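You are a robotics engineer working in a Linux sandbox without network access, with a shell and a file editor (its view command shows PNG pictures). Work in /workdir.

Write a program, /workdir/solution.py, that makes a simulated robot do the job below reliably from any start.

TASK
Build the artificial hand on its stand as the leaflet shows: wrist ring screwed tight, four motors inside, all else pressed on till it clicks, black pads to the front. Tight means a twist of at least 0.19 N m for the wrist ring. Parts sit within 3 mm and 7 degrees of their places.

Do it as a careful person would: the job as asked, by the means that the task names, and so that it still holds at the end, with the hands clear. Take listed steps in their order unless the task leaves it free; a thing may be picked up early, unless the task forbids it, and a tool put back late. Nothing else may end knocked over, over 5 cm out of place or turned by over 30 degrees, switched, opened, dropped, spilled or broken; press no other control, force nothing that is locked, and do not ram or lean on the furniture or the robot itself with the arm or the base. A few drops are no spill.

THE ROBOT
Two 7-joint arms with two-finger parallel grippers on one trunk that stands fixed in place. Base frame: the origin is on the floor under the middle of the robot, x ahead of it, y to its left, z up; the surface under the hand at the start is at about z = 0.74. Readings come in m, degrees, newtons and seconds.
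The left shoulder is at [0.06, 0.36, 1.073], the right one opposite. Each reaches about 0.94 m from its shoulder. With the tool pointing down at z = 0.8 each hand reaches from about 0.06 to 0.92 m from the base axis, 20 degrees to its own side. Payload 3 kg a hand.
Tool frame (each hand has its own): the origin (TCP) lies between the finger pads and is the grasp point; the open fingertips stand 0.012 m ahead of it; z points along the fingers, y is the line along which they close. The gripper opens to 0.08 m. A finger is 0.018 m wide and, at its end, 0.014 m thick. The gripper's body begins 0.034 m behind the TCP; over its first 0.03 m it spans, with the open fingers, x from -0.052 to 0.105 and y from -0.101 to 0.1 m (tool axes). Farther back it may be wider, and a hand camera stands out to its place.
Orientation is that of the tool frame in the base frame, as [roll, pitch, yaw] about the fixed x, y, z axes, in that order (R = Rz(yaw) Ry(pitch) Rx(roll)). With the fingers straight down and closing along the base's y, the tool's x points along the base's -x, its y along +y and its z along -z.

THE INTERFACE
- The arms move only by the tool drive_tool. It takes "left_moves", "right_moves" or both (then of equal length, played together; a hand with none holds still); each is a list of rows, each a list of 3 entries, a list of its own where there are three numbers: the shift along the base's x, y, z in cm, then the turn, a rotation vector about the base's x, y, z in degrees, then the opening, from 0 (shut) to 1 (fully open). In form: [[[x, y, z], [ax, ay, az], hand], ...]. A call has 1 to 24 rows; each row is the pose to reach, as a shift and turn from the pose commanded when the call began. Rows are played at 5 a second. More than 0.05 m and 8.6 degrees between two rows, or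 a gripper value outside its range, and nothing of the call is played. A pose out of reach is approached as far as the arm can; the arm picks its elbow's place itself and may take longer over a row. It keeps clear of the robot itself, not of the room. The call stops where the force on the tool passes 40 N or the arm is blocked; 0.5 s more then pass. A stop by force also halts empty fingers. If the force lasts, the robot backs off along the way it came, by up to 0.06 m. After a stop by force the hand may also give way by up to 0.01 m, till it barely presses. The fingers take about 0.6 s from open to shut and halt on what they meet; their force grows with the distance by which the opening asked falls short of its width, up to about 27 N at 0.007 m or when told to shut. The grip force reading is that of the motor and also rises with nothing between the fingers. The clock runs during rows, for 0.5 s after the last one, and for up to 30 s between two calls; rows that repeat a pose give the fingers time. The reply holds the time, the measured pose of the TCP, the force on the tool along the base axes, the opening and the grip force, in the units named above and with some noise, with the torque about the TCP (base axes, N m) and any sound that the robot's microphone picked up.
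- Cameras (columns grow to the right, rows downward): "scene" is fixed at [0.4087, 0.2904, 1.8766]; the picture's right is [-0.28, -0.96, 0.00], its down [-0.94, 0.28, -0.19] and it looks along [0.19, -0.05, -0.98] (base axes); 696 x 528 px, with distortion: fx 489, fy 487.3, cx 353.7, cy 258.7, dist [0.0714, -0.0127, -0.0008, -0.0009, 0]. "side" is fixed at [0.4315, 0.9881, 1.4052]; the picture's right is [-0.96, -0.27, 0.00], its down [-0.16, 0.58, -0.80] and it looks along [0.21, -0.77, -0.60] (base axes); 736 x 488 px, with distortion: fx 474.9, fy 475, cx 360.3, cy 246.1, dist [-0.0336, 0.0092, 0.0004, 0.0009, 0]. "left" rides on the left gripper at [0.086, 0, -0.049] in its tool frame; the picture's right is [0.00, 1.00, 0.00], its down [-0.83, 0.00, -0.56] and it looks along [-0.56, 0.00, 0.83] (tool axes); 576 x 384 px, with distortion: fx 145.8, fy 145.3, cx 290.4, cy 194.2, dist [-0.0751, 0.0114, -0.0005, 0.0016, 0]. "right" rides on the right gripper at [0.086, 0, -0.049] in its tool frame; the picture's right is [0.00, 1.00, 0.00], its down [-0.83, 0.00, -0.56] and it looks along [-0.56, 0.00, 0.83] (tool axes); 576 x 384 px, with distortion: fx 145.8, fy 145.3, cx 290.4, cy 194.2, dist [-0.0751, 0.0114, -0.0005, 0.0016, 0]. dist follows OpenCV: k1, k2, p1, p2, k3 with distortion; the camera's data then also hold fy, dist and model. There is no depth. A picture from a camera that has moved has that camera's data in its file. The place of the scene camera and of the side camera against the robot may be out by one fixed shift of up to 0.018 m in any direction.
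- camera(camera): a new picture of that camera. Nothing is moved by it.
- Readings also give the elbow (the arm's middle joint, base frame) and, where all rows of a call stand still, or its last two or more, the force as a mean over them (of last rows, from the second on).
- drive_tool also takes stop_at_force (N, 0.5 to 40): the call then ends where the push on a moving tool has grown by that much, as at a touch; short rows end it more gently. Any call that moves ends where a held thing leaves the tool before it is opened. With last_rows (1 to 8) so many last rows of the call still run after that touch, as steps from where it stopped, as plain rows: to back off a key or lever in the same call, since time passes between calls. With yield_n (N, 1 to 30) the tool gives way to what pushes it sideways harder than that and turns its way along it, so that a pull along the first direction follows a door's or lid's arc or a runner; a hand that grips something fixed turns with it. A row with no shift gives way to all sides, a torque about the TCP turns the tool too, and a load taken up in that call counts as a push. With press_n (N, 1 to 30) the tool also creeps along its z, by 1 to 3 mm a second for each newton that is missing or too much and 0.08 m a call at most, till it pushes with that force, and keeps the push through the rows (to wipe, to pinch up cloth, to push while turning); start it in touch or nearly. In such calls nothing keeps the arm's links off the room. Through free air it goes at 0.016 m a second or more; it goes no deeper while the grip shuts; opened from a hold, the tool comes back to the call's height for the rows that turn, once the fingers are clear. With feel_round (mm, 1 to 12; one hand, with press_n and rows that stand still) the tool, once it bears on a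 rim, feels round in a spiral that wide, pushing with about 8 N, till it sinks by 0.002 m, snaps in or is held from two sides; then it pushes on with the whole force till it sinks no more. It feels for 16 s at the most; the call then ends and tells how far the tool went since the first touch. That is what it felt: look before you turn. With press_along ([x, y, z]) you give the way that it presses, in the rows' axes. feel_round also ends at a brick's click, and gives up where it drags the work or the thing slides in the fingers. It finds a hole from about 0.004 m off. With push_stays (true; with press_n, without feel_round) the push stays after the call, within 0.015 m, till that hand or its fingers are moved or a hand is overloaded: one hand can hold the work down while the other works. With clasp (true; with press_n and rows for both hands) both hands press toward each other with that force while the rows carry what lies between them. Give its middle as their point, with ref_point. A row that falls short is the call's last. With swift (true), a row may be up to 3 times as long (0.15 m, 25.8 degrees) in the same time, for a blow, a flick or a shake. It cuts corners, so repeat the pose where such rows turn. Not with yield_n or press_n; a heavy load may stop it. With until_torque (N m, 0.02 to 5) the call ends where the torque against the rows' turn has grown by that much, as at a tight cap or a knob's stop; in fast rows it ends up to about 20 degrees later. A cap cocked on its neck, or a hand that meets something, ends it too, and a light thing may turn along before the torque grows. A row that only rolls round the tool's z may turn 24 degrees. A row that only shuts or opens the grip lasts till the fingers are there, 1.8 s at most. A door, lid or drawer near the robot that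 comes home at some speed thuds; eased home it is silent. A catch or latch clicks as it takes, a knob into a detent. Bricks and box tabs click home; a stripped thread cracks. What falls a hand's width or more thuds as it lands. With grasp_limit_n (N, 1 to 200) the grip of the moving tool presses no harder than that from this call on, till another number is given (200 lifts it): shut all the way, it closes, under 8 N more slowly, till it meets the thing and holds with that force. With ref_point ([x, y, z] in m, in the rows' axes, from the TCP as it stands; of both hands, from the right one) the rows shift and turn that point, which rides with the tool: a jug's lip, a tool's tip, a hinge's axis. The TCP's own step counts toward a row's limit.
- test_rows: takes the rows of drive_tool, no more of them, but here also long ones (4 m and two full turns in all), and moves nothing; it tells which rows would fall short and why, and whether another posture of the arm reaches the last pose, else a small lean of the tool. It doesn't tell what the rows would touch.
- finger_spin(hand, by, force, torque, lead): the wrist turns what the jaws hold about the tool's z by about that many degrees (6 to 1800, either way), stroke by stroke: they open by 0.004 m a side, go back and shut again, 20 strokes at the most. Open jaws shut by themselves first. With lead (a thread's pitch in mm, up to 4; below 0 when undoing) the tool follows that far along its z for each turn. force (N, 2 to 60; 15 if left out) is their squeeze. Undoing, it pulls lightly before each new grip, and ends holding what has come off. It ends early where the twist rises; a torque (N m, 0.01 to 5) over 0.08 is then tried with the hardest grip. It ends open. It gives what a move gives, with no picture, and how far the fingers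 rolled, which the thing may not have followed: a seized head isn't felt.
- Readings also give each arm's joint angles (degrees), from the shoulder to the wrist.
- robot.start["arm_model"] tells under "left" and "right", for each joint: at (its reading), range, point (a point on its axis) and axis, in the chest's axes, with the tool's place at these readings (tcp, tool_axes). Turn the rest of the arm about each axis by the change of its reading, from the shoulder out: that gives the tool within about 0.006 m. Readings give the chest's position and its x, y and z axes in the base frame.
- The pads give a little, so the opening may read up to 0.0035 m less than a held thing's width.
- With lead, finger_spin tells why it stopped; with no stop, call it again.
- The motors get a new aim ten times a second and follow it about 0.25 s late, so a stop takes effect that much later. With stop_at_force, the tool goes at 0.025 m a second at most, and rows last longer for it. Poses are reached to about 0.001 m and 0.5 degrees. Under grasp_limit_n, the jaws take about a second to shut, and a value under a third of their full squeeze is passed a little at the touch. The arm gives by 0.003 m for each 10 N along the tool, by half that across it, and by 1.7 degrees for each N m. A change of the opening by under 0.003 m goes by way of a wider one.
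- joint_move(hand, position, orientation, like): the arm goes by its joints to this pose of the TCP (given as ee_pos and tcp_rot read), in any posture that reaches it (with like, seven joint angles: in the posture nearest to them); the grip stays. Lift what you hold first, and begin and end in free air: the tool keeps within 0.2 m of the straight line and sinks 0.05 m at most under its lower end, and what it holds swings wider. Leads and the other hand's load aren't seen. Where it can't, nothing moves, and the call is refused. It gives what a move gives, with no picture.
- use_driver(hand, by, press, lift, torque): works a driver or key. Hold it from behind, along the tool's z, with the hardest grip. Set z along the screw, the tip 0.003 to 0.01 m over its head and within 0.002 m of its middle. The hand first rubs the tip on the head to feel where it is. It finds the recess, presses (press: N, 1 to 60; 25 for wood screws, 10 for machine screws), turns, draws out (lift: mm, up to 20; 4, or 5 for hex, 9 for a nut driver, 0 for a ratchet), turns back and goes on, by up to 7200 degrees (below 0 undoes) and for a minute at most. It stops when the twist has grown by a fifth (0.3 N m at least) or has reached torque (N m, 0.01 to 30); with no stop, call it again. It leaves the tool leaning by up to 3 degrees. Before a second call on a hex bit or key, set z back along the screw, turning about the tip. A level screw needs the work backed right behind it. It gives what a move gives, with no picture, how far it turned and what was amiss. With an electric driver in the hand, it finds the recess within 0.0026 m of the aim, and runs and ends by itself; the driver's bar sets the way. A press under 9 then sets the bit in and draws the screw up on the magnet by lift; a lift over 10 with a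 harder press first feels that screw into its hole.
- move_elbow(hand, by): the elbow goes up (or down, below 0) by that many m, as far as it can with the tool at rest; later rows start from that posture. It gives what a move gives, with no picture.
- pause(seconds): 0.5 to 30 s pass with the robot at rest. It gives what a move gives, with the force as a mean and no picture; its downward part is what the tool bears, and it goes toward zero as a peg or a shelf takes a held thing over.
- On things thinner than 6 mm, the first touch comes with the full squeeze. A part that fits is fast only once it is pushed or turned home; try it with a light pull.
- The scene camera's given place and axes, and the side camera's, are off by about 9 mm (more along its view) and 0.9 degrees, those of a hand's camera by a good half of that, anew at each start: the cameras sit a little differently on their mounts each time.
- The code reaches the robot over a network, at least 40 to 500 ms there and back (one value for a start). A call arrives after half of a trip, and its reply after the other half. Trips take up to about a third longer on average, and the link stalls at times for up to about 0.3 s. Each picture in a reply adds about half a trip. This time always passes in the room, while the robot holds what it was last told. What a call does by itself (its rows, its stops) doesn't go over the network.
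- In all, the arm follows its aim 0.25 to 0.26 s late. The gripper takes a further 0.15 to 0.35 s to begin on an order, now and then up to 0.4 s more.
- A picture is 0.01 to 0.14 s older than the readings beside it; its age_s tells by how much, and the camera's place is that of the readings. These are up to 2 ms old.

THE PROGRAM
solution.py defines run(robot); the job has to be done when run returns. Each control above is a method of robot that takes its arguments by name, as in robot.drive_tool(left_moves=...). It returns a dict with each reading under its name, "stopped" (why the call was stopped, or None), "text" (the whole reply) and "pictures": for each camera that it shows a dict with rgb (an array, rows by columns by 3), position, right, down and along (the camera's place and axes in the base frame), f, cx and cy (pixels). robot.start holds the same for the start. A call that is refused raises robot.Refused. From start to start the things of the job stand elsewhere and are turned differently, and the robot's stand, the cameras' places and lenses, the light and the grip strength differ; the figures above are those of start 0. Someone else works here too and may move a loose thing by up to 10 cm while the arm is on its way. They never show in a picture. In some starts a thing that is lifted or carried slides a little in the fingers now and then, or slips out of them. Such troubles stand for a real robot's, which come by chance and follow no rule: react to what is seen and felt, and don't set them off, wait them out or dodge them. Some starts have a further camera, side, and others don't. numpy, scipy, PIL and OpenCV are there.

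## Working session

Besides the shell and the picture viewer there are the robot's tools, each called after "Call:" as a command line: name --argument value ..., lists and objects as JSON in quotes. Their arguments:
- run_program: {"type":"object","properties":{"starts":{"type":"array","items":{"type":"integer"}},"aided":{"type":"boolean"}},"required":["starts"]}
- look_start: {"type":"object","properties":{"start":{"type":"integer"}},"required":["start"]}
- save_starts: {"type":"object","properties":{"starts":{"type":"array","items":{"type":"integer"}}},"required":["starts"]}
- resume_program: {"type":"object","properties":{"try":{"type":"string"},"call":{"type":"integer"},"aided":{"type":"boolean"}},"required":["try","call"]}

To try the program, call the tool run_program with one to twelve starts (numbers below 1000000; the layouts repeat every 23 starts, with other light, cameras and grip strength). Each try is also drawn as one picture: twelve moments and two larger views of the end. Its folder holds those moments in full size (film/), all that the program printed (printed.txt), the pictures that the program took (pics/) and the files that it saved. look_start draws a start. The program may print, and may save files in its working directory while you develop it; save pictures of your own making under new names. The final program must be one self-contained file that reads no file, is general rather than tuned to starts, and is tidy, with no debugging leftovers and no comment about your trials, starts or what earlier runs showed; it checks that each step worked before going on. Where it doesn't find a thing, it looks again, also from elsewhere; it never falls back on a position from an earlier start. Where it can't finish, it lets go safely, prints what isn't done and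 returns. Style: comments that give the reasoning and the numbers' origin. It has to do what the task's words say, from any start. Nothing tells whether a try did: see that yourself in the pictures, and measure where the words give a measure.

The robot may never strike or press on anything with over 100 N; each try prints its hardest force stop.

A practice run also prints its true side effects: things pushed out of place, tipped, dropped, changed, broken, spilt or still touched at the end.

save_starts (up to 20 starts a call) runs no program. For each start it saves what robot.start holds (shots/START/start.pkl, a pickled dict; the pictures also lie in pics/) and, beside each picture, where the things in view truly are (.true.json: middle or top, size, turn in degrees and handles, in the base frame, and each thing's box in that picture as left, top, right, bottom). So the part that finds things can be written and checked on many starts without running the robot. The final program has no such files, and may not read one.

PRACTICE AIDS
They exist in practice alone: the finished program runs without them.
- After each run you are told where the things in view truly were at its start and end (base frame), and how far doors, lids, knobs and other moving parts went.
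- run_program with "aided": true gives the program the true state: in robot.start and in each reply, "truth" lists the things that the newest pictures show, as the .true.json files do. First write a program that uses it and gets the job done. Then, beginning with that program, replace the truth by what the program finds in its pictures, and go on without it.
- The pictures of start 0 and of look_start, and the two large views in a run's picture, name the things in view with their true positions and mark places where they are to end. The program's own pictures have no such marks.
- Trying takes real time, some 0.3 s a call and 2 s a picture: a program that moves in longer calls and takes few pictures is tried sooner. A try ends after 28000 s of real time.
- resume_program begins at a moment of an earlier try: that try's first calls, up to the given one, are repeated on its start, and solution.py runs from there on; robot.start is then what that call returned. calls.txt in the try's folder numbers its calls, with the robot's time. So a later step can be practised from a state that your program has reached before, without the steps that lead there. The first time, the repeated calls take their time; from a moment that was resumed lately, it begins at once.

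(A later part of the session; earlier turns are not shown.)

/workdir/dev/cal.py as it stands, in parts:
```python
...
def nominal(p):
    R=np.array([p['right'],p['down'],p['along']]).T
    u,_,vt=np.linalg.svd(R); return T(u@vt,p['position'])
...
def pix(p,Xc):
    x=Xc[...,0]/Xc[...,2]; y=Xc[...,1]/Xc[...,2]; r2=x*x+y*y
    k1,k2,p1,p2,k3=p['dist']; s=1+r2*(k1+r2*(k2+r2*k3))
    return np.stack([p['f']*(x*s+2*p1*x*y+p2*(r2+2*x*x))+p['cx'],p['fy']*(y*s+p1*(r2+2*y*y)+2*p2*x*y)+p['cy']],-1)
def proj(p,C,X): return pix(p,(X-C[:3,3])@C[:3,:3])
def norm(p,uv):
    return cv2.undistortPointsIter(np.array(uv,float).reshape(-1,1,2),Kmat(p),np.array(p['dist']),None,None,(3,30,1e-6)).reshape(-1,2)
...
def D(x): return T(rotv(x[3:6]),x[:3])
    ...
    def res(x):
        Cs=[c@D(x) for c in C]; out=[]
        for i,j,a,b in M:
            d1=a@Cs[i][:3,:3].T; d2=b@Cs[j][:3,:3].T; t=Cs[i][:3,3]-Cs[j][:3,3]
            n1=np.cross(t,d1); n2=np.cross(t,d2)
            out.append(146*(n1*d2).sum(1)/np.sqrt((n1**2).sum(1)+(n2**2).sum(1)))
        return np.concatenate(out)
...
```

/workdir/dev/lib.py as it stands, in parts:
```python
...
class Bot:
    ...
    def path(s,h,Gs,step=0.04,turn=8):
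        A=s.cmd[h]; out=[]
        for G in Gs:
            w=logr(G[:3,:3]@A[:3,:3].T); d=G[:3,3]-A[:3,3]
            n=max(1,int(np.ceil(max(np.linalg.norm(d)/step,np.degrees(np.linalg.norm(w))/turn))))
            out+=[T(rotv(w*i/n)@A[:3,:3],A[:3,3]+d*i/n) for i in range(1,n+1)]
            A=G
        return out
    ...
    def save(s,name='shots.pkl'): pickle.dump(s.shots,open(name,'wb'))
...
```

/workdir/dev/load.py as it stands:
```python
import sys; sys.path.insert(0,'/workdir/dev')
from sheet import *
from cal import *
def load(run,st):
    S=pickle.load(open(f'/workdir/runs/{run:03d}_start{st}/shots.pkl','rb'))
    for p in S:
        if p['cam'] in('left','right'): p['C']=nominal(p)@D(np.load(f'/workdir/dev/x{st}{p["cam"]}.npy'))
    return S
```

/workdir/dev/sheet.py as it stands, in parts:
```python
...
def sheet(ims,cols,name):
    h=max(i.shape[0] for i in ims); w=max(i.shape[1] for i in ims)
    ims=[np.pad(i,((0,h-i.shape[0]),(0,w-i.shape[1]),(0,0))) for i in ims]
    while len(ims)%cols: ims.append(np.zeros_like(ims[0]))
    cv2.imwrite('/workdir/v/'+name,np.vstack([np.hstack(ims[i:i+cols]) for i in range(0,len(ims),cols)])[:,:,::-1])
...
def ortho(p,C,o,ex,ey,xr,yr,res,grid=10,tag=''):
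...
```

View /workdir/v/a.png

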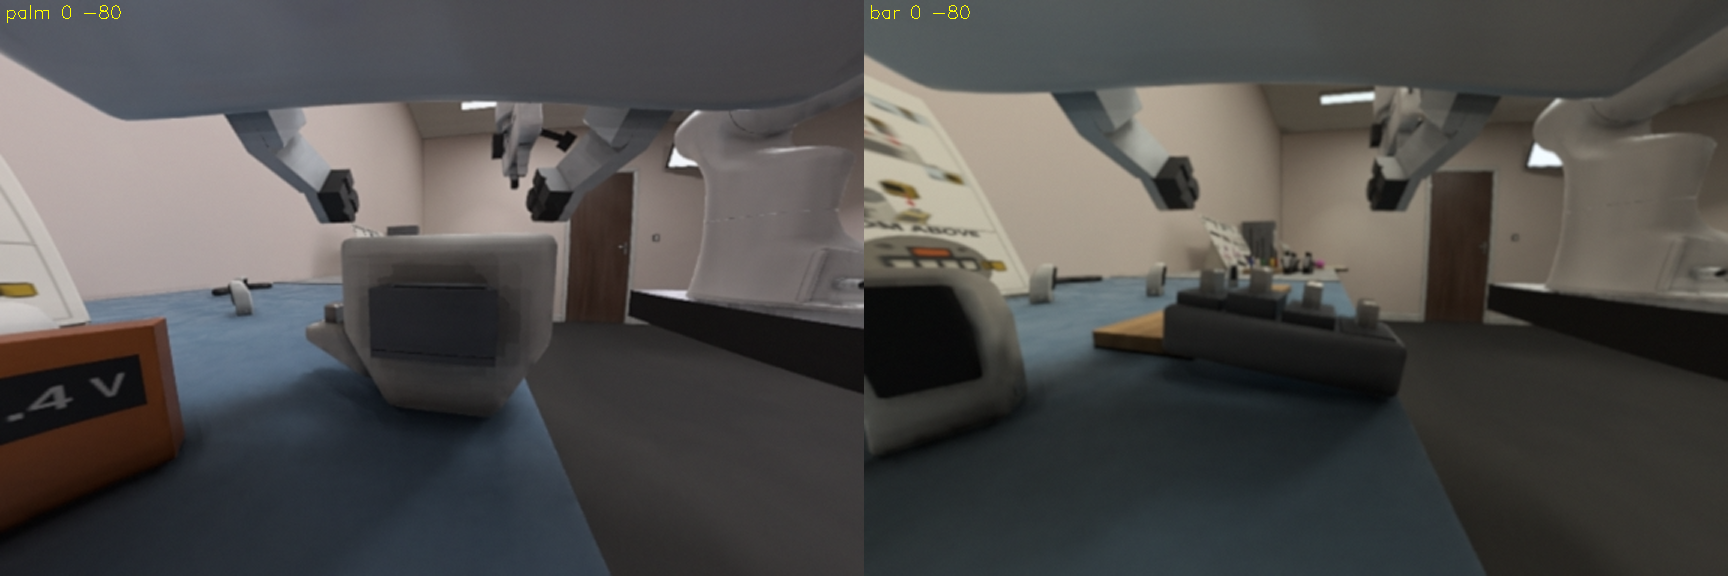

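```bash
cd /workdir; cat > dev/geo.py <<'E'
import sys; sys.path.insert(0,'/workdir/dev')
from load import *
from scipy.spatial import ConvexHull
def rect(z,hx,hy,r=0,cx=0,cy=0):
    if r<=0: return [(cx+a*hx,cy+b*hy,z) for a in(-1,1) for b in(-1,1)]
    return [(cx+a*(hx-r+r*np.cos(t)),cy+b*(hy-r+r*np.sin(t)),z) for a in(-1,1) for b in(-1,1) for t in(0,np.pi/4,np.pi/2)]
def circ(z,r,cx=0,cy=0,n=20):
    r=r*(1+(np.pi/n)**2/3)
    return [(cx+r*np.cos(t),cy+r*np.sin(t),z) for t in np.arange(n)*2*np.pi/n]
def box(z0,z1,hx,hy,cx=0,cy=0,r=0): return rect(z0,hx,hy,r,cx,cy)+rect(z1,hx,hy,r,cx,cy)
def rod(z0,z1,r,cx=0,cy=0,n=20): return circ(z0,r,cx,cy,n)+circ(z1,r,cx,cy,n)
def peg(z0,z1,hx,hy,cx=0,cy=0): return box(z0,z1-0.8,hx,hy,cx,cy)+rect(z1,hx-0.8,hy-0.8,0,cx,cy)
class Shape:
    def __init__(s,pieces):
        s.mat=np.array([m for m,_ in pieces]+['none']); V=[];PL=[];E=[];EF=[];EP=[];s.first=[];nv=npl=0
        for k,(m,v) in enumerate(pieces):
            v=np.array(v,float)*1e-3; h=ConvexHull(v)
            _,idx,inv=np.unique(np.round(h.equations*[1e3,1e3,1e3,1e5]),axis=0,return_index=True,return_inverse=True); inv=inv.ravel()
            for f,(tri,nb) in enumerate(zip(h.simplices,h.neighbors)):
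                for c in range(3):
                    if nb[c]>f and inv[f]!=inv[nb[c]]: E.append(np.delete(tri,c)+nv); EF.append((inv[f]+npl,inv[nb[c]]+npl)); EP.append(k)
            s.first.append(npl); V.append(v); PL.append(h.equations[idx]); nv+=len(v); npl+=len(idx)
        s.V=np.vstack(V); s.PL=np.vstack(PL); s.E=np.array(E); s.EF=np.array(EF); s.EP=np.array(EP)
    def cast(s,o,d):
        den=d@s.PL[:,:3].T; num=-(s.PL[:,:3]@o+s.PL[:,3]); t=num/np.where(den==0,1e-12,den)
        t0=np.maximum.reduceat(np.where(den<0,t,-np.inf),s.first,1); t1=np.minimum.reduceat(np.where(den>=0,t,np.inf),s.first,1)
        t0=np.where((t0<t1)&(t0>0),t0,np.inf); k=t0.argmin(1); t=t0.min(1)
        return np.where(np.isfinite(t),k,-1),t
    def contour(s,o,step):
        f=s.PL[:,:3]@o+s.PL[:,3]>0; e=np.flatnonzero(f[s.EF[:,0]]!=f[s.EF[:,1]])
        A,B=s.V[s.E[e,0]],s.V[s.E[e,1]]; m=np.cross(B-A,A-o); L=np.linalg.norm(m,axis=1)/np.linalg.norm(A-o,axis=1)
        cum=np.cumsum(L); at=np.arange(step/2,cum[-1],step); i=np.searchsorted(cum,at); t=1-(cum[i]-at)/L[i]
        P=A[i]+t[:,None]*(B-A)[i]; m=m[i]/np.linalg.norm(m[i],axis=1)[:,None]; e=e[i]
        m*=np.sign((m*(s.PL[s.EF[e,0],:3]+s.PL[s.EF[e,1],:3])).sum(1))[:,None]
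        ki,_=s.cast(o,P-3e-4*m-o); ko,to=s.cast(o,P+4e-4*m-o)
        ok=(ki==s.EP[e])&(s.mat[ko]!=s.mat[ki])&(to>1-0.004/np.linalg.norm(P-o,axis=1))&(s.mat[ki]!='skip')&(s.mat[ko]!='skip')
        return P[ok],m[ok],e[ok],t[ok],s.mat[ki[ok]],s.mat[ko[ok]]
def grip_shape(w):
    w*=500
    P=[('robot',box(-110,-33,33,103,r=12))]
    for sg in(-1,1):
        P.append(('robot',box(-11,13,10.5,8,0,sg*(w+7.5))))
        P.append(('robot',rect(-11,10.5,7,0,0,sg*(w+10))+rect(-34,12,8,0,0,sg*(w+20))))
    return Shape(P)
def inv(M): return np.linalg.inv(M)
def app(M,X): return X@M[:3,:3].T+M[:3,3]
def measure(p,uv,n,L,mi,mo):
    if 'fl' not in p:
        I=p['rgb'].astype(np.float32); p['fl']=I
    s=np.arange(-L-1,L+1.01,0.5); tg=n[:,::-1]*[1,-1]
    pr=0
    for a in(-0.6,0.6):
        q=(uv[:,None]+a*tg[:,None]+s[None,:,None]*n[:,None]).astype(np.float32)
        pr=pr+cv2.remap(p['fl'],q[...,0],q[...,1],cv2.INTER_CUBIC)/2
    g=pr[:,2:]-pr[:,:-2]; s=s[1:-1]
    lum=g.mean(-1); ch=np.linalg.norm(g-lum[...,None],axis=-1)
    dark_in=np.isin(mi,('black','hole')); dark_out=np.isin(mo,('black','hole'))&~dark_in
    lum=np.where(dark_in[:,None],np.maximum(lum,0),np.where(dark_out[:,None],np.maximum(-lum,0),lum))
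    st=np.hypot(lum,2*ch)
    pk=(st[:,1:-1]>=st[:,:-2])&(st[:,1:-1]>st[:,2:])
    sc=np.where(pk,np.sqrt(st[:,1:-1])*np.exp(-0.5*(s[1:-1]/(0.7*L))**2),0); k=sc.argmax(1)+1; r=np.arange(len(k))
    a,b,c=st[r,k-1],st[r,k],st[r,k+1]
    off=s[k]+0.25*(a-c)/np.minimum(a-2*b+c,-1e-6)
    w=np.where(sc.max(1)>0,b*b/(b*b+10**2),0)
    return np.where(w>0,off,0),w
def observe(sh,P,p,L,px=2.0):
    C=p['C']; o=app(inv(P),C[:3,3]); step=px*np.linalg.norm(o-sh.V.mean(0))/p['f']
    X,m,e,t,mi,mo=sh.contour(o,step); W=app(P,X); Wm=m@P[:3,:3].T
    Xc=app(inv(C),W); ok=Xc[:,2]>0.4*np.linalg.norm(Xc,axis=1)
    uv=pix(p,Xc); ok&=(uv>6).all(1)&(uv<[570,378]).all(1)
    if 'gs' not in p: p['gs']=grip_shape(p[p['cam']+'_width'])
    Ti=inv(p['T'+p['cam']]); oo=app(Ti,C[:3,3]); ok&=p['gs'].cast(oo,app(Ti,W)-oo)[1]>1
    X,W,Wm,e,t,mi,mo,uv=[a[ok] for a in(X,W,Wm,e,t,mi,mo,uv)]
    if len(X)==0: return None
    tg=proj(p,C,W+1e-4*np.cross(Wm,W-C[:3,3]))-uv; n=tg[:,::-1]*[1,-1]; n/=np.linalg.norm(n,axis=1)[:,None]
    n*=np.sign(((proj(p,C,W+1e-4*Wm)-uv)*n).sum(1))[:,None]
    off,w=measure(p,uv,n,L,mi,mo)
    return dict(X=X,e=e,t=t,uv=uv,n=n,off=off,w=w)
def overlay(sh,P,p,k=5,size=400):
    ob=observe(sh,P,p,2,1.5)
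    if ob is None: return np.zeros((size,size,3),np.uint8)
    lo,hi=ob['uv'].min(0),ob['uv'].max(0); c=(lo+hi)/2; k=size/((hi-lo).max()+14)
    M=np.array([[-k,0,size/2+k*c[0]],[0,-k,size/2+k*c[1]]])
    im=cv2.warpAffine(p['rgb'],M,(size,size),flags=cv2.INTER_CUBIC); im=np.clip(255*(im/255.)**0.7,0,255).astype(np.uint8)
    for q,o,w in zip(ob['uv']@M[:,:2].T+M[:,2],ob['off'],ob['w']):
        cv2.circle(im,tuple(np.round(q*8).astype(int)),8,(0,255,0) if abs(o)<0.6 and w>0.2 else (255,0,0),-1,cv2.LINE_AA,3)
    return im
def fit_shape(build,par,groups,fixed=(),Ls=(6,4,4,3,3,2,2,1.5,1.5,1.5),sig=1.5,quiet=False):
    "groups: [pose, pictures, free dofs]"
    names=[k for k in par if k not in fixed]; par=dict(par); par0=dict(par)
    for it,L in enumerate(Ls):
        sh=Shape(build(**par)); dV=[]
        for k in names: dV.append((np.vstack([v for _,v in build(**{**par,k:par[k]+0.01})])*1e-3-sh.V)/0.01)
        n=len(names)+6*len(groups); H=np.zeros((n,n)); g=np.zeros(n); res=[]
        for gi,(P,pics,dof) in enumerate(groups):
            for p in pics:
                ob=observe(sh,P,p,L)
                if ob is None: continue
                J=np.zeros((len(ob['X']),n)); f=lambda Q,X:((proj(p,p['C'],app(Q,X))-ob['uv'])*ob['n']).sum(1)
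                a,b=sh.E[ob['e']].T; t=ob['t'][:,None]
                for j,d in enumerate(dV): J[:,j]=f(P,ob['X']+0.01*((1-t)*d[a]+t*d[b]))/0.01
                for j in dof:
                    x=np.zeros(6); x[j]=1e-5 if j<3 else 1e-2*np.pi/180; J[:,len(names)+6*gi+j]=f(P@D(x),ob['X'])/1e-2
                w=ob['w']/(1+(ob['off']/(L/3))**2); H+=J.T@(w[:,None]*J); g+=J.T@(w*ob['off']); res.append(ob['off'][ob['w']>0.3])
        for j,k in enumerate(names):
            ww=(1/sig**2)*(1 if it>1 else 100); H[j,j]+=ww; g[j]+=ww*(par0[k]-par[k])
        x=np.linalg.solve(H+1e-3*np.eye(n),g)
        for j,k in enumerate(names): par[k]+=x[j]
        for gi,G in enumerate(groups): G[0]=G[0]@D(x[len(names)+6*gi:][:6]*([1e-3]*3+[np.pi/180]*3))
    if not quiet:
        sd=np.sqrt(np.diag(np.linalg.inv(H+1e-3*np.eye(n))))
        print('med',np.median(np.abs(np.concatenate(res))).round(3),', '.join(f'{k}={par[k]:.1f}'+('?' if sd[j]>0.7 else '') for j,k in enumerate(names)))
        for P,_,_ in groups: print('   ',np.round(P[:3,3]*1e3,1),np.round(Rot.from_matrix(P[:3,:3]).as_euler('xyz',degrees=True),1))
    return par
E
python3 - <<'E'
import sys; sys.path.insert(0,'dev')
from geo import *
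S4=load(4,0); S=load(6,0)
o=np.array([0.765,0.104,0.74])
ims=[]
for p in (S4[4],S4[8],S4[17]):
    pass
for p in (S4[8],S4[12]): ims.append(ortho(p,p['C'],o+[0,0,0.012],[0,-1,0],[1,0,0],(-70,70),(-70,70),0.25,10,'z12'))
p=S[32]; q=[p for p in S if p['tag']=='cal']
ims.append(ortho(q[4],q[4]['C'],o,[0,-1,0],[0,0,1],(-70,70),(-30,110),0.25,10,'front'))
ims.append(ortho(S4[11],S4[11]['C'],o,[1,0,0],[0,0,1],(-70,70),(-30,110),0.25,10,'side'))
ims.append(ortho(S4[24],S4[24]['C'],o,[0.8,0.6,0],[0,0,1],(-70,70),(-30,110),0.25,10,'far'))
S5=load(5,0)
ims.append(ortho(S5[34],S5[34]['C'],o,[0.4,-0.92,0],[0,0,1],(-70,70),(-30,110),0.25,10,'low'))
sheet(ims,3,'a.png')
E
```

```text
(no output)
```

View /workdir/v/a.png

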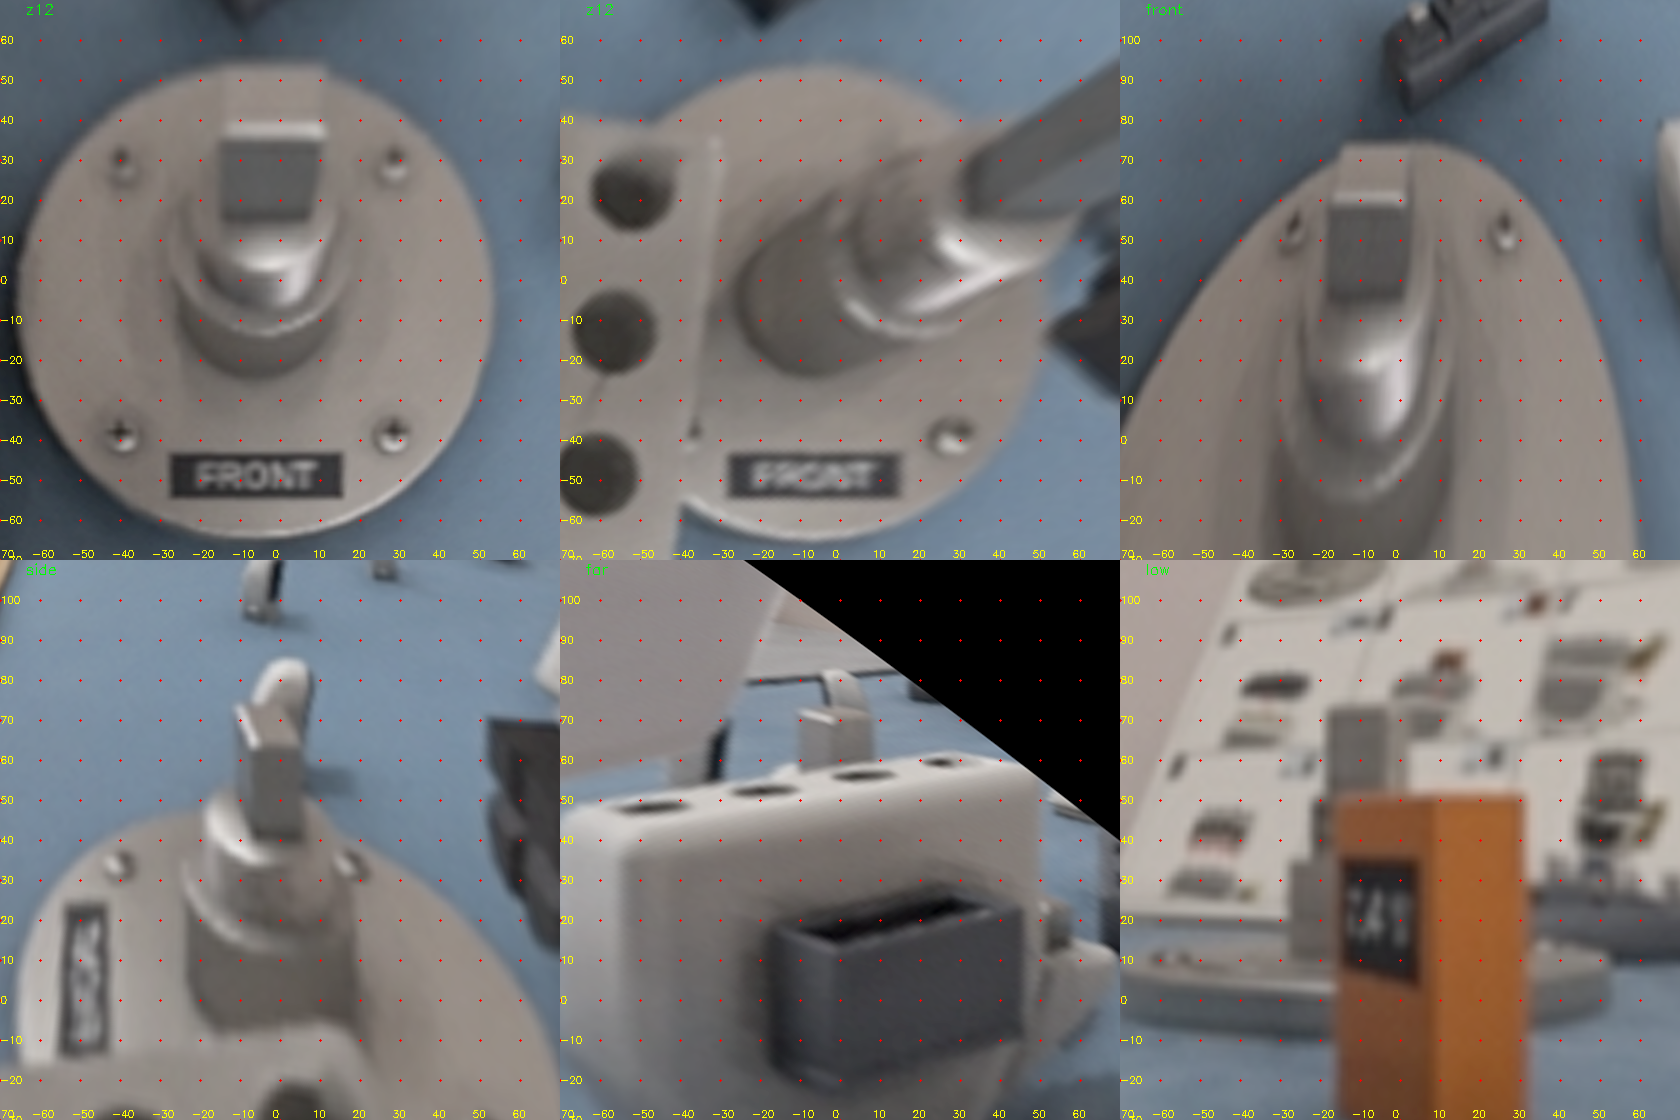

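```bash
cd /workdir; cat > dev/models.py <<'E'
from geo import *
def stand(R=60,r1=19,z1=34,r2=13.5,z2=52,px=9,py=5,z3=72,lx=21.5,ly=5.5,lc=-44):
    return [('metal',rod(0,11,R,n=48)+circ(12,R-1,n=48)),('metal',rod(12,z1,r1)),('metal',rod(z1,z2,r2)),('steel',peg(z2,z3,px,py)),('black',box(11,12.3,lx,ly,0,lc))]
def link(hx=8.3,hy=9,h=41,c=1.5,px=3.2,py=4,pz=49.5,ax=6,a0=13,a1=34,ay=1.3):
    return [('white',rect(0,hx-c,hy-c,1.5)+box(c,h-2*c,hx,hy,r=2.5)+rect(h,hx-c,hy-c,1.5)),('steel',peg(h,pz,px,py)),('black',box(a0,a1,ax,1+ay/2,0,-hy-ay/2+1))]
def tip(hx=8.3,hy=8.5,z1=11,z2=29,y2=-2.3,hx2=8,hy2=8.5,z3=39,y3=-5,hx3=6.7,hy3=7,z4=43,y4=-6,hx4=4,hy4=4,a0=15,a1=39,ay0=-10,ay1=-13,ax=5.5):
    return [('white',box(0,z1,hx,hy,r=2)),('white',rect(z1,hx,hy,2)+rect(z2,hx2,hy2,2,0,y2)+rect(z3,hx3,hy3,2,0,y3)+rect(z4,hx4,hy4,2,0,y4)),
            ('black',rect(a0,ax,1.5,0,0,ay0+1.5)+rect(a1,ax,1.5,0,0,ay1+1.5))]
def ttip(hx=10,hy=10,z1=9,z2=24,y2=-2,hx2=10,hy2=10,z3=32,y3=-4,hx3=8,hy3=8,z4=36,y4=-5,hx4=5,hy4=5,a0=12,a1=32,ay0=-11.5,ay1=-13.5,ax=7):
    return [('yellow' if m=='white' else m,v) for m,v in tip(hx,hy,z1,z2,y2,hx2,hy2,z3,y3,hx3,hy3,z4,y4,hx4,hy4,a0,a1,ay0,ay1,ax)]
def tlink(hx=10,hy=10.5,z1=11,h=35,x2=12,hx2=10,px=3.2,py=4,pz=43.5,pxc=12,a0=14,a1=28,ax=6.5,ax0=1.5,ax1=8.5,ay=1.3):
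    return [('yellow',rect(0,hx-1.5,hy-1.5,1.5)+box(1.5,z1,hx,hy,r=2.5)),('yellow',rect(z1,hx,hy,2.5)+rect(h-1.5,hx2,hy,2.5,x2)+rect(h,hx2-1.5,hy-1.5,1.5,x2)),('steel',peg(h,pz,px,py,pxc)),
            ('black',rect(a0,ax,1+ay/2,0,ax0,-hy-ay/2+1)+rect(a1,ax,1+ay/2,0,ax1,-hy-ay/2+1))]
def motor(r=6,z1=22,h=34): return [('mirror',rod(0,z1,r,n=16)),('gold',rod(z1,h-1,r,n=16)+circ(h,r-1,n=16))]
def batt(hx=16,hy=6,h=45,lx=13,l0=22,l1=37): return [('orange',box(0,h,hx,hy)),('black',box(l0,l1,lx,hy+0.2))]
def ring(R=22,h=20,r=14): return [('blue',rod(0,h,R,n=24)),('any',rod(h-1,h+0.05,r,n=24))]
def bar(hx=42,hy=15,h=19,c=1.5,p=21,k0=20,k1=25,k2=28,k3=25,kx=9.5,ky=11,px=3.2,py=4,pz=8.5,ax=38,a0=3,a1=16,ay=1.5):
    P=[('dark',rect(0,hx-c,hy-c,1.5)+box(c,h-c,hx,hy,r=3)+rect(h,hx-c,hy-c,1.5)),('black',box(a0,a1,ax,1+ay/2,0,-hy-ay/2+1))]
    for i,k in enumerate((k0,k1,k2,k3)): P+=[('dark',box(h-1,k,kx,ky,(i-1.5)*p)),('steel',peg(k,k+pz,px,py,(i-1.5)*p))]
    return P
def palm(hx=42,hy=15.5,h=73,c=3,z1=33,bx=22,by=13,p=21,r=6.3,ay=1.5,a0=16,a1=36,a2=65,ax0=18,ax1=32,ax2=34,kx=21,ky=35,k0=28,k1=54,lx=68,ly=10,lz=34,lz1=28,lz0=10,lx0=28,tx=56,tz=42.5,px=3.2,py=4,wall=2.5):
    P=[('white',rect(0,bx,by,4)+box(z1,h-c,hx,hy,r=5)+rect(h,hx-c,hy-c,3)),
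       ('black',sum([rect(z,a,2+ay/2,0,0,-hy-ay/2+2) for z,a in((a0,ax0),(a1,ax1),(a2,ax2))],[])),
       ('dark',box(k0,k1,kx,(ky-hy+2)/2,0,(ky+hy-2)/2)),('black',box(k1-1,k1+0.05,kx-wall,(ky-hy-2*wall)/2,0,(ky+hy)/2)),
       ('white',box(lz1,lz,(lx-30)/2,ly,(lx+30)/2,r=3)+rect(lz0,2,ly,0,lx0)),('steel',peg(lz,tz,px,py,tx))]
    return P+[('hole',rod(h-1,h+0.05,r,(i-1.5)*p,n=16)) for i in range(4)]
def defaults(f):
    import inspect; return {k:float(v.default) for k,v in inspect.signature(f).parameters.items()}
def at(x,y,yaw,z=0.74): return T(Rz(yaw),[x,y,z])
E
cat > dev/fitall.py <<'E'
from models import *
S4=load(4,0); S5=load(5,0); S=load(6,0); S3=load(6,3)
PL=(0,1,5); ALL=range(6); ims=[]
def go(f,groups,fixed=(),show=3,**k):
    print(f.__name__)
    par=fit_shape(f,defaults(f),groups,fixed,**k); sh=Shape(f(**par))
    for P,pics,_ in groups:
        for p in pics[:show]: ims.append(overlay(sh,P,p,size=330))
for w in sys.argv[1:]:
    if w=='stand': go(stand,[[at(.760,.110,-90),[S4[i] for i in(8,11,1,2,3,4,5,6,7,9,10,12,13,14,15)],(0,1,2,5)]],Ls=(4,3,3,2,2,1.5,1.5),sig=3)
    if w=='palm': go(palm,[[at(.555,-.022,0),[S[29],S[30]],PL],[at(.555,-.026,180),[S[32],S[33]],PL],[at(.7125,.199,-7),S4[10:16],PL]],sig=3)
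    if w=='link': go(link,[[at(.555,-.024,0),[S[12],S[13]],PL],[at(.555,-.026,180),[S[15],S[16]],PL],[at(.553,.416,73),S4[24:30],PL]],show=2)
    if w=='tip': go(tip,[[at(.552,-.026,90),S5[34:38],PL],[at(.558,-.025,-90),S5[39:43],PL]],show=3)
    if w=='tlink': go(tlink,[[at(.548,-.024,0),S3[10:12],PL],[at(.561,-.026,180),S3[13:15],PL],[at(.847,.356,-148),S4[16:20],PL]],show=2)
    if w=='motor': go(motor,[[at(.555,-.025,0),S[19:21],(0,1)]])
    if w=='batt': go(batt,[[at(.554,-.025,0),S[1:3],PL],[at(.555,-.025,180),S[4:6],PL]],show=1)
    if w=='ring': go(ring,[[at(.555,.225,0),[S5[8]],(0,1)],[at(.591,.129,0),[S4[0],S4[10],S4[27],S4[13],S4[14]],(0,1)]],show=2)
    if w=='bar': go(bar,[[T(Ry(-7),[.556,-.025,.7455]),S3[2:4],ALL],[T(Rz(180)@Ry(7),[.555,-.026,.7455]),S3[5:7],ALL],[at(.874,.087,126),[S4[i] for i in(16,17,18,19,20,21,22,23,1,2,3,4,5)],PL]],show=2,sig=3)
    if w=='ttip': go(ttip,[[at(.548,-.166,13),[S[i] for i in(1,12,19,15)]+[S5[i] for i in(36,41,37)],PL],[at(.555,-.024,0),[S[24]],PL],[at(.555,-.026,180),[S[26]],PL]],show=4,sig=4,Ls=(6,6,5,4,4,3,3,2,2,1.5,1.5))
sheet(ims,6,'a.png')
E
cd dev; time python3 fitall.py stand palm link batt ring motor
```

```text
stand
med 0.15 R=59.5, r1=19.0?, z1=34.0?, r2=14.2, z2=50.3, px=8.8, py=6.0, z3=73.2, lx=21.5, ly=5.6, lc=-44.2
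    [760.5 110.  739.5] [  0.   0. -90.]
palm
med 0.226 hx=43.6, hy=14.8, h=74.3, c=3.0, z1=33.2, bx=24.3, by=13.6, p=21.0, r=6.1, ay=3.2, a0=17.5, a1=37.2, a2=64.9, ax0=17.8, ax1=31.7, ax2=33.4, kx=19.6, ky=35.0, k0=32.5, k1=54.6, lx=68.5, ly=8.9, lz=31.5, lz1=25.4, lz0=7.9?, lx0=29.1?, tx=57.5, tz=42.2, px=2.1, py=3.5, wall=2.6
    [554.2 -22.5 740. ] [0.  0.  0.3]
    [555.9 -26.3 740. ] [  0.    0.  179.9]
    [711.7 199.7 740. ] [ 0.   0.  -7.3]
link
med 0.187 hx=8.9, hy=8.9, h=39.2, c=1.2, px=3.4, py=4.4, pz=49.1, ax=6.0, a0=14.0, a1=33.9, ay=1.6
    [555.5 -23.9 740. ] [ 0.   0.  -1.1]
    [555.3 -26.2 740. ] [   0.     0.  -179.5]
    [553.2 416.1 740. ] [ 0.   0.  72.6]
batt
med 0.141 hx=16.2, hy=6.4, h=44.9, lx=12.9, l0=21.6, l1=36.9
    [553.7 -25.1 740. ] [0.  0.  0.1]
    [556.8 -24.8 740. ] [  0.    0.  179.8]
ring
med 0.294 R=22.1, h=19.5, r=14.9
    [554.3 225.7 740. ] [0. 0. 0.]
    [591.3 129.5 740. ] [0. 0. 0.]
motor
med 0.177 r=5.8, z1=22.6, h=33.5
    [555.7 -24.6 740. ] [0. 0. 0.]
real	0m2.075s
user	0m1.994s
sys	0m0.308s
```

View /workdir/v/a.png

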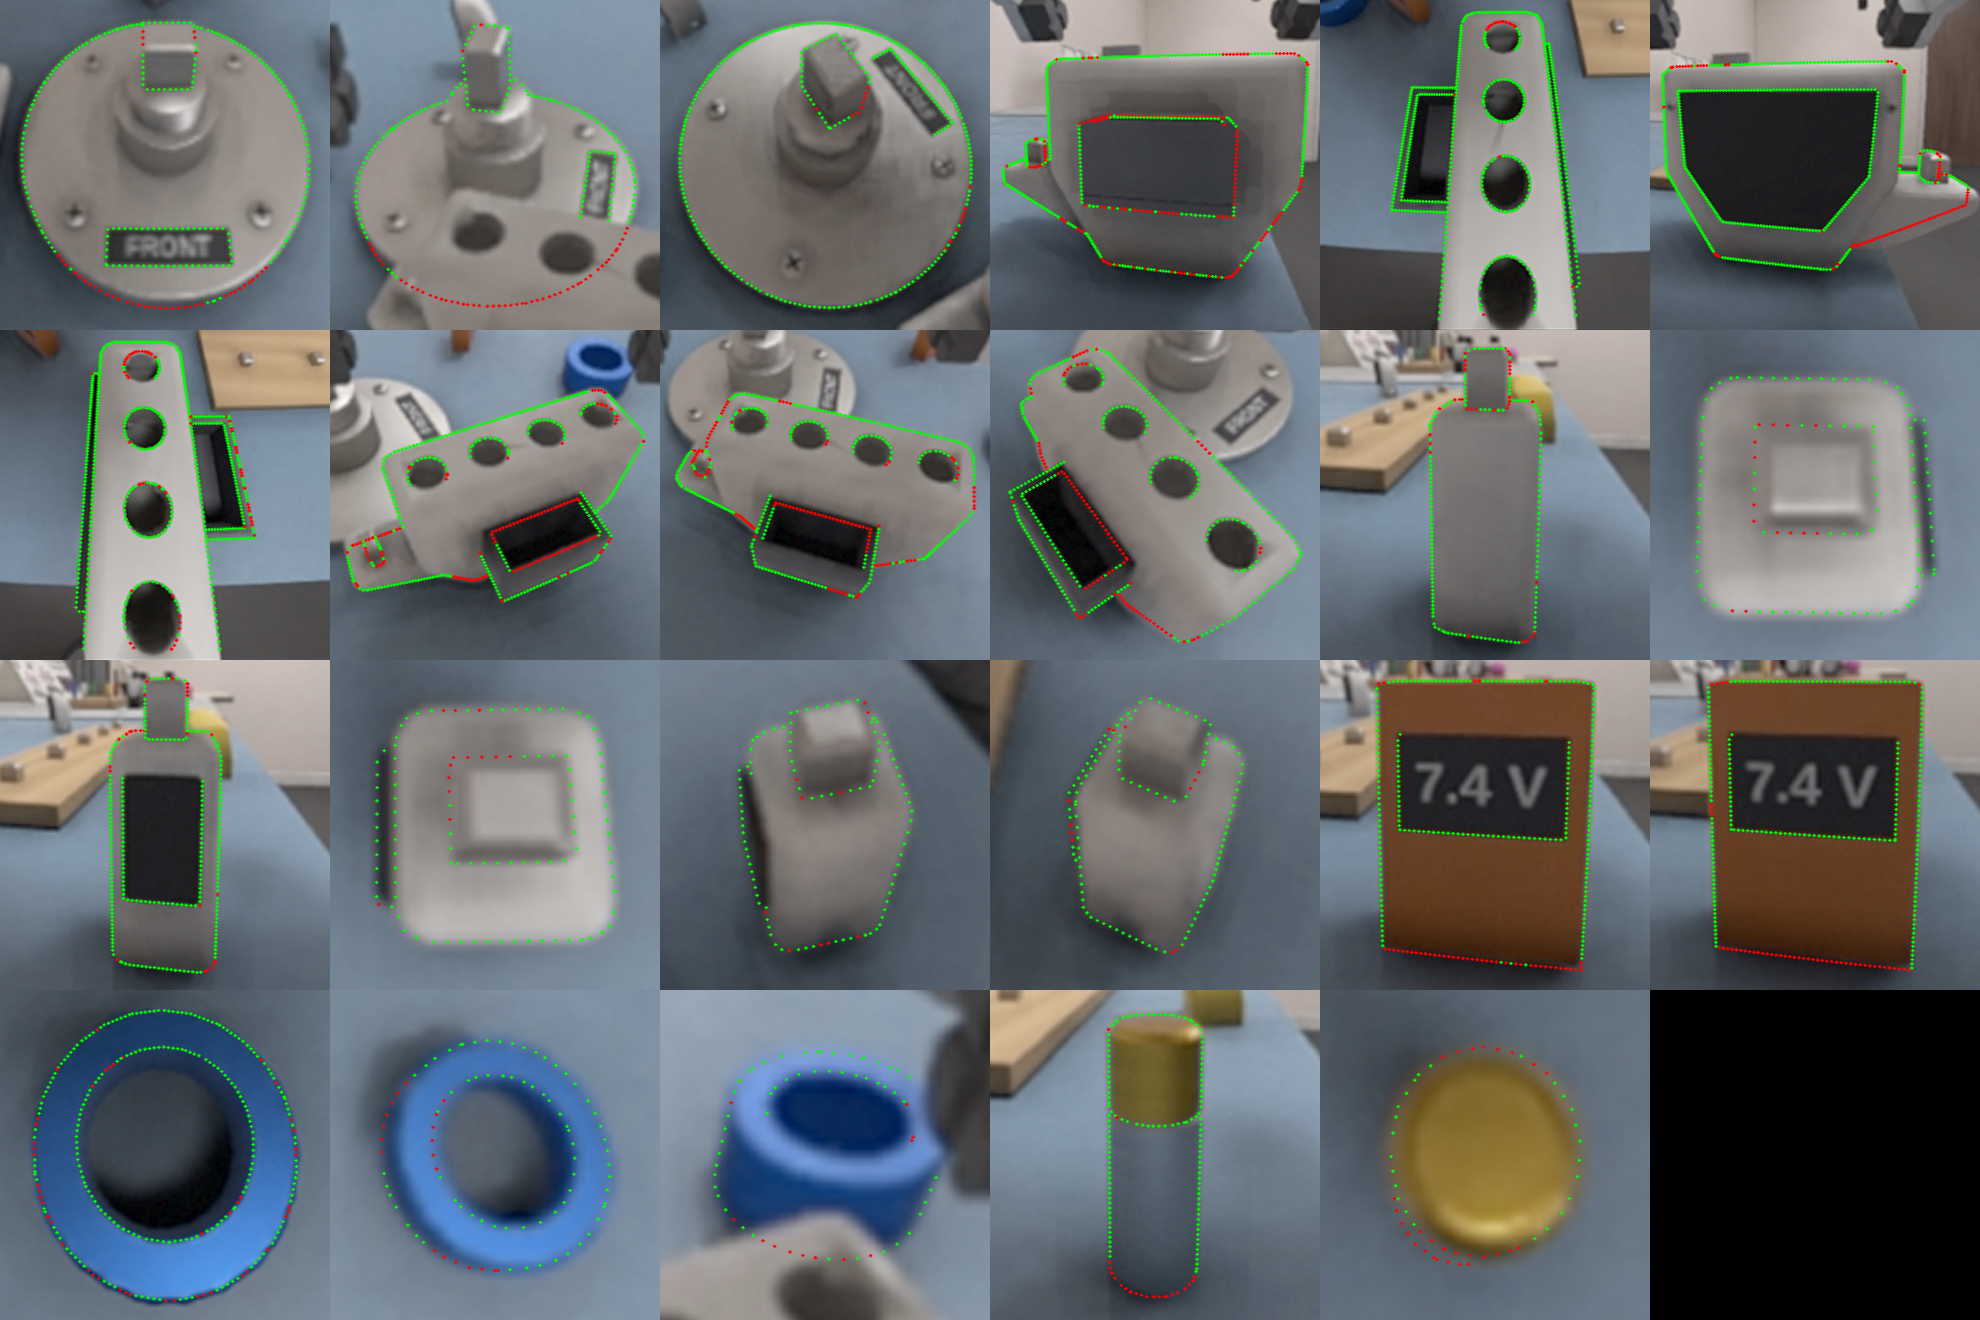

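```bash
cd /workdir/dev; cat >> geo.py <<'E'
def calib_on(items,x0=np.zeros(6),Ls=(3,3,2,2,1.5,1.5,1.5)):
    "items: [shape, pose, pictures, dofs]"
    x=np.array(x0,float); sc=np.array([1e-3]*3+[np.pi/180]*3)
    for L in Ls:
        n=6+6*len(items); H=np.zeros((n,n)); g=np.zeros(n); res=[]
        for gi,(sh,P,pics,dof) in enumerate(items):
            for p in pics:
                p['C']=nominal(p)@D(x); ob=observe(sh,P,p,L)
                if ob is None: continue
                J=np.zeros((len(ob['X']),n)); f=lambda C,Q:((proj(p,C,app(Q,ob['X']))-ob['uv'])*ob['n']).sum(1)/1e-2
                for j in range(6):
                    d=np.eye(6)[j]*sc*1e-2; J[:,j]=f(nominal(p)@D(x+d),P)
                    if j in dof: J[:,6+6*gi+j]=f(p['C'],P@D(d))
                w=ob['w']/(1+(ob['off']/(L/3))**2); w*=min(1,60/w.sum()); H+=J.T@(w[:,None]*J); g+=J.T@(w*ob['off']); res.append(ob['off'][ob['w']>0.3])
        d=np.linalg.solve(H+1e-3*np.eye(n),g); x+=d[:6]*sc
        for gi,it in enumerate(items): it[1]=it[1]@D(d[6+6*gi:][:6]*sc)
    print('med',np.median(np.abs(np.concatenate(res))).round(3),np.round(x/sc,2),'sd',np.round(np.sqrt(np.diag(np.linalg.inv(H+1e-3*np.eye(n))))[:6],2),np.round(items[0][1][:3,3]*1e3,1))
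    return x
E
python3 - <<'E'
from models import *
S4=load(4,0); S5=load(5,0); S=load(6,0); S3=load(6,3)
x0=np.load('x0left.npy'); print(np.round(x0/([1e-3]*3+[np.pi/180]*3),2))
for R in (59.5,60):
  sh=Shape(stand(R=R,r2=14.2,z2=51,px=9,py=6,z3=74))
  for pics in (S4[1:16],S4[1:10],[p for p in S if p['tag']=='cal' and p['cam']=='left']):
    for dof in ((0,1,5),(0,1,2,5)): calib_on([[sh,at(.7605,.110,-90),pics,dof]],x0)
x=calib_on([[sh,at(.7605,.110,-90),S4[1:16]+[p for p in S if p['tag']=='cal' and p['cam']=='left'],(0,1,5)],[Shape(batt(16,6,45)),at(.5537,-.0251,0),S[1:3],(0,1,5)],[Shape(link(9,9,40,1.2,3.4,4.4,50,6,14.5,34.5,1.6)),at(.5532,.4161,72.6),S4[24:30],(0,1,5)]],x0)
np.save('x0left.npy',x)
x0=np.load('x0right.npy'); print(np.round(x0/([1e-3]*3+[np.pi/180]*3),2))
x=calib_on([[sh,at(.7605,.110,-90),[p for p in S+S5 if p['tag']=='cal' and p['cam']=='right'],(0,1,5)]],x0); np.save('x0right.npy',x)
E
```

```text
[ 5.7   3.98 -0.84 -0.21  1.    0.33]
med 0.171 [ 5.59  4.34 -1.24 -0.17  1.03  0.26] sd [0.22 0.26 0.12 0.08 0.07 0.06] [760.4 110.  740. ]
med 0.161 [ 5.53  3.97 -0.52 -0.12  1.06  0.25] sd [0.22 0.32 0.38 0.08 0.07 0.06] [760.4 110.  739.1]
med 0.163 [ 5.55  4.27 -1.07 -0.19  0.96  0.49] sd [0.89 0.44 0.21 0.14 0.41 0.4 ] [760.4 110.  740. ]
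med 0.151 [5.63 4.31 0.11 0.08 0.92 0.53] sd [0.87 0.43 0.54 0.17 0.41 0.39] [760.4 110.  738.7]
med 0.172 [ 6.28  4.58 -1.03 -0.1   0.96  0.21] sd [0.51 0.45 0.18 0.1  0.1  0.08] [760.2 110.4 740. ]
med 0.17 [ 6.25  4.89 -1.18 -0.08  0.96  0.21] sd [0.51 0.77 0.35 0.11 0.1  0.08] [760.2 110.4 740.4]
med 0.173 [ 5.68  4.62 -2.04 -0.17  1.01  0.3 ] sd [0.22 0.25 0.12 0.07 0.07 0.06] [760.4 109.9 740. ]
med 0.165 [ 5.6   3.87 -0.75 -0.1   1.05  0.27] sd [0.22 0.32 0.39 0.08 0.07 0.06] [760.4 109.9 738.4]
med 0.18 [ 5.58  4.23 -2.37 -0.32  0.99  0.45] sd [0.88 0.43 0.21 0.13 0.41 0.39] [760.3 110.  740. ]
med 0.164 [ 5.58  3.96 -0.79 -0.05  0.99  0.43] sd [0.86 0.43 0.53 0.16 0.4  0.39] [760.3 110.  738.2]
med 0.144 [ 6.28  5.39 -1.48 -0.02  0.96  0.22] sd [0.52 0.44 0.18 0.1  0.1  0.08] [760.3 110.5 740. ]
med 0.142 [ 6.43  4.12 -0.89 -0.11  0.95  0.21] sd [0.53 0.75 0.34 0.11 0.1  0.08] [760.5 110.6 738.6]
med 0.197 [ 5.82  4.27 -1.83 -0.25  0.95  0.31] sd [0.11 0.1  0.08 0.03 0.04 0.03] [760.2 110.  740. ]
[ 0.75 -1.43  5.71 -0.45  0.04  0.2 ]
med 0.15 [ 0.98 -0.43  5.35 -0.34  0.03  0.12] sd [0.36 0.36 0.13 0.08 0.06 0.06] [760.1 110.8 740. ]
```

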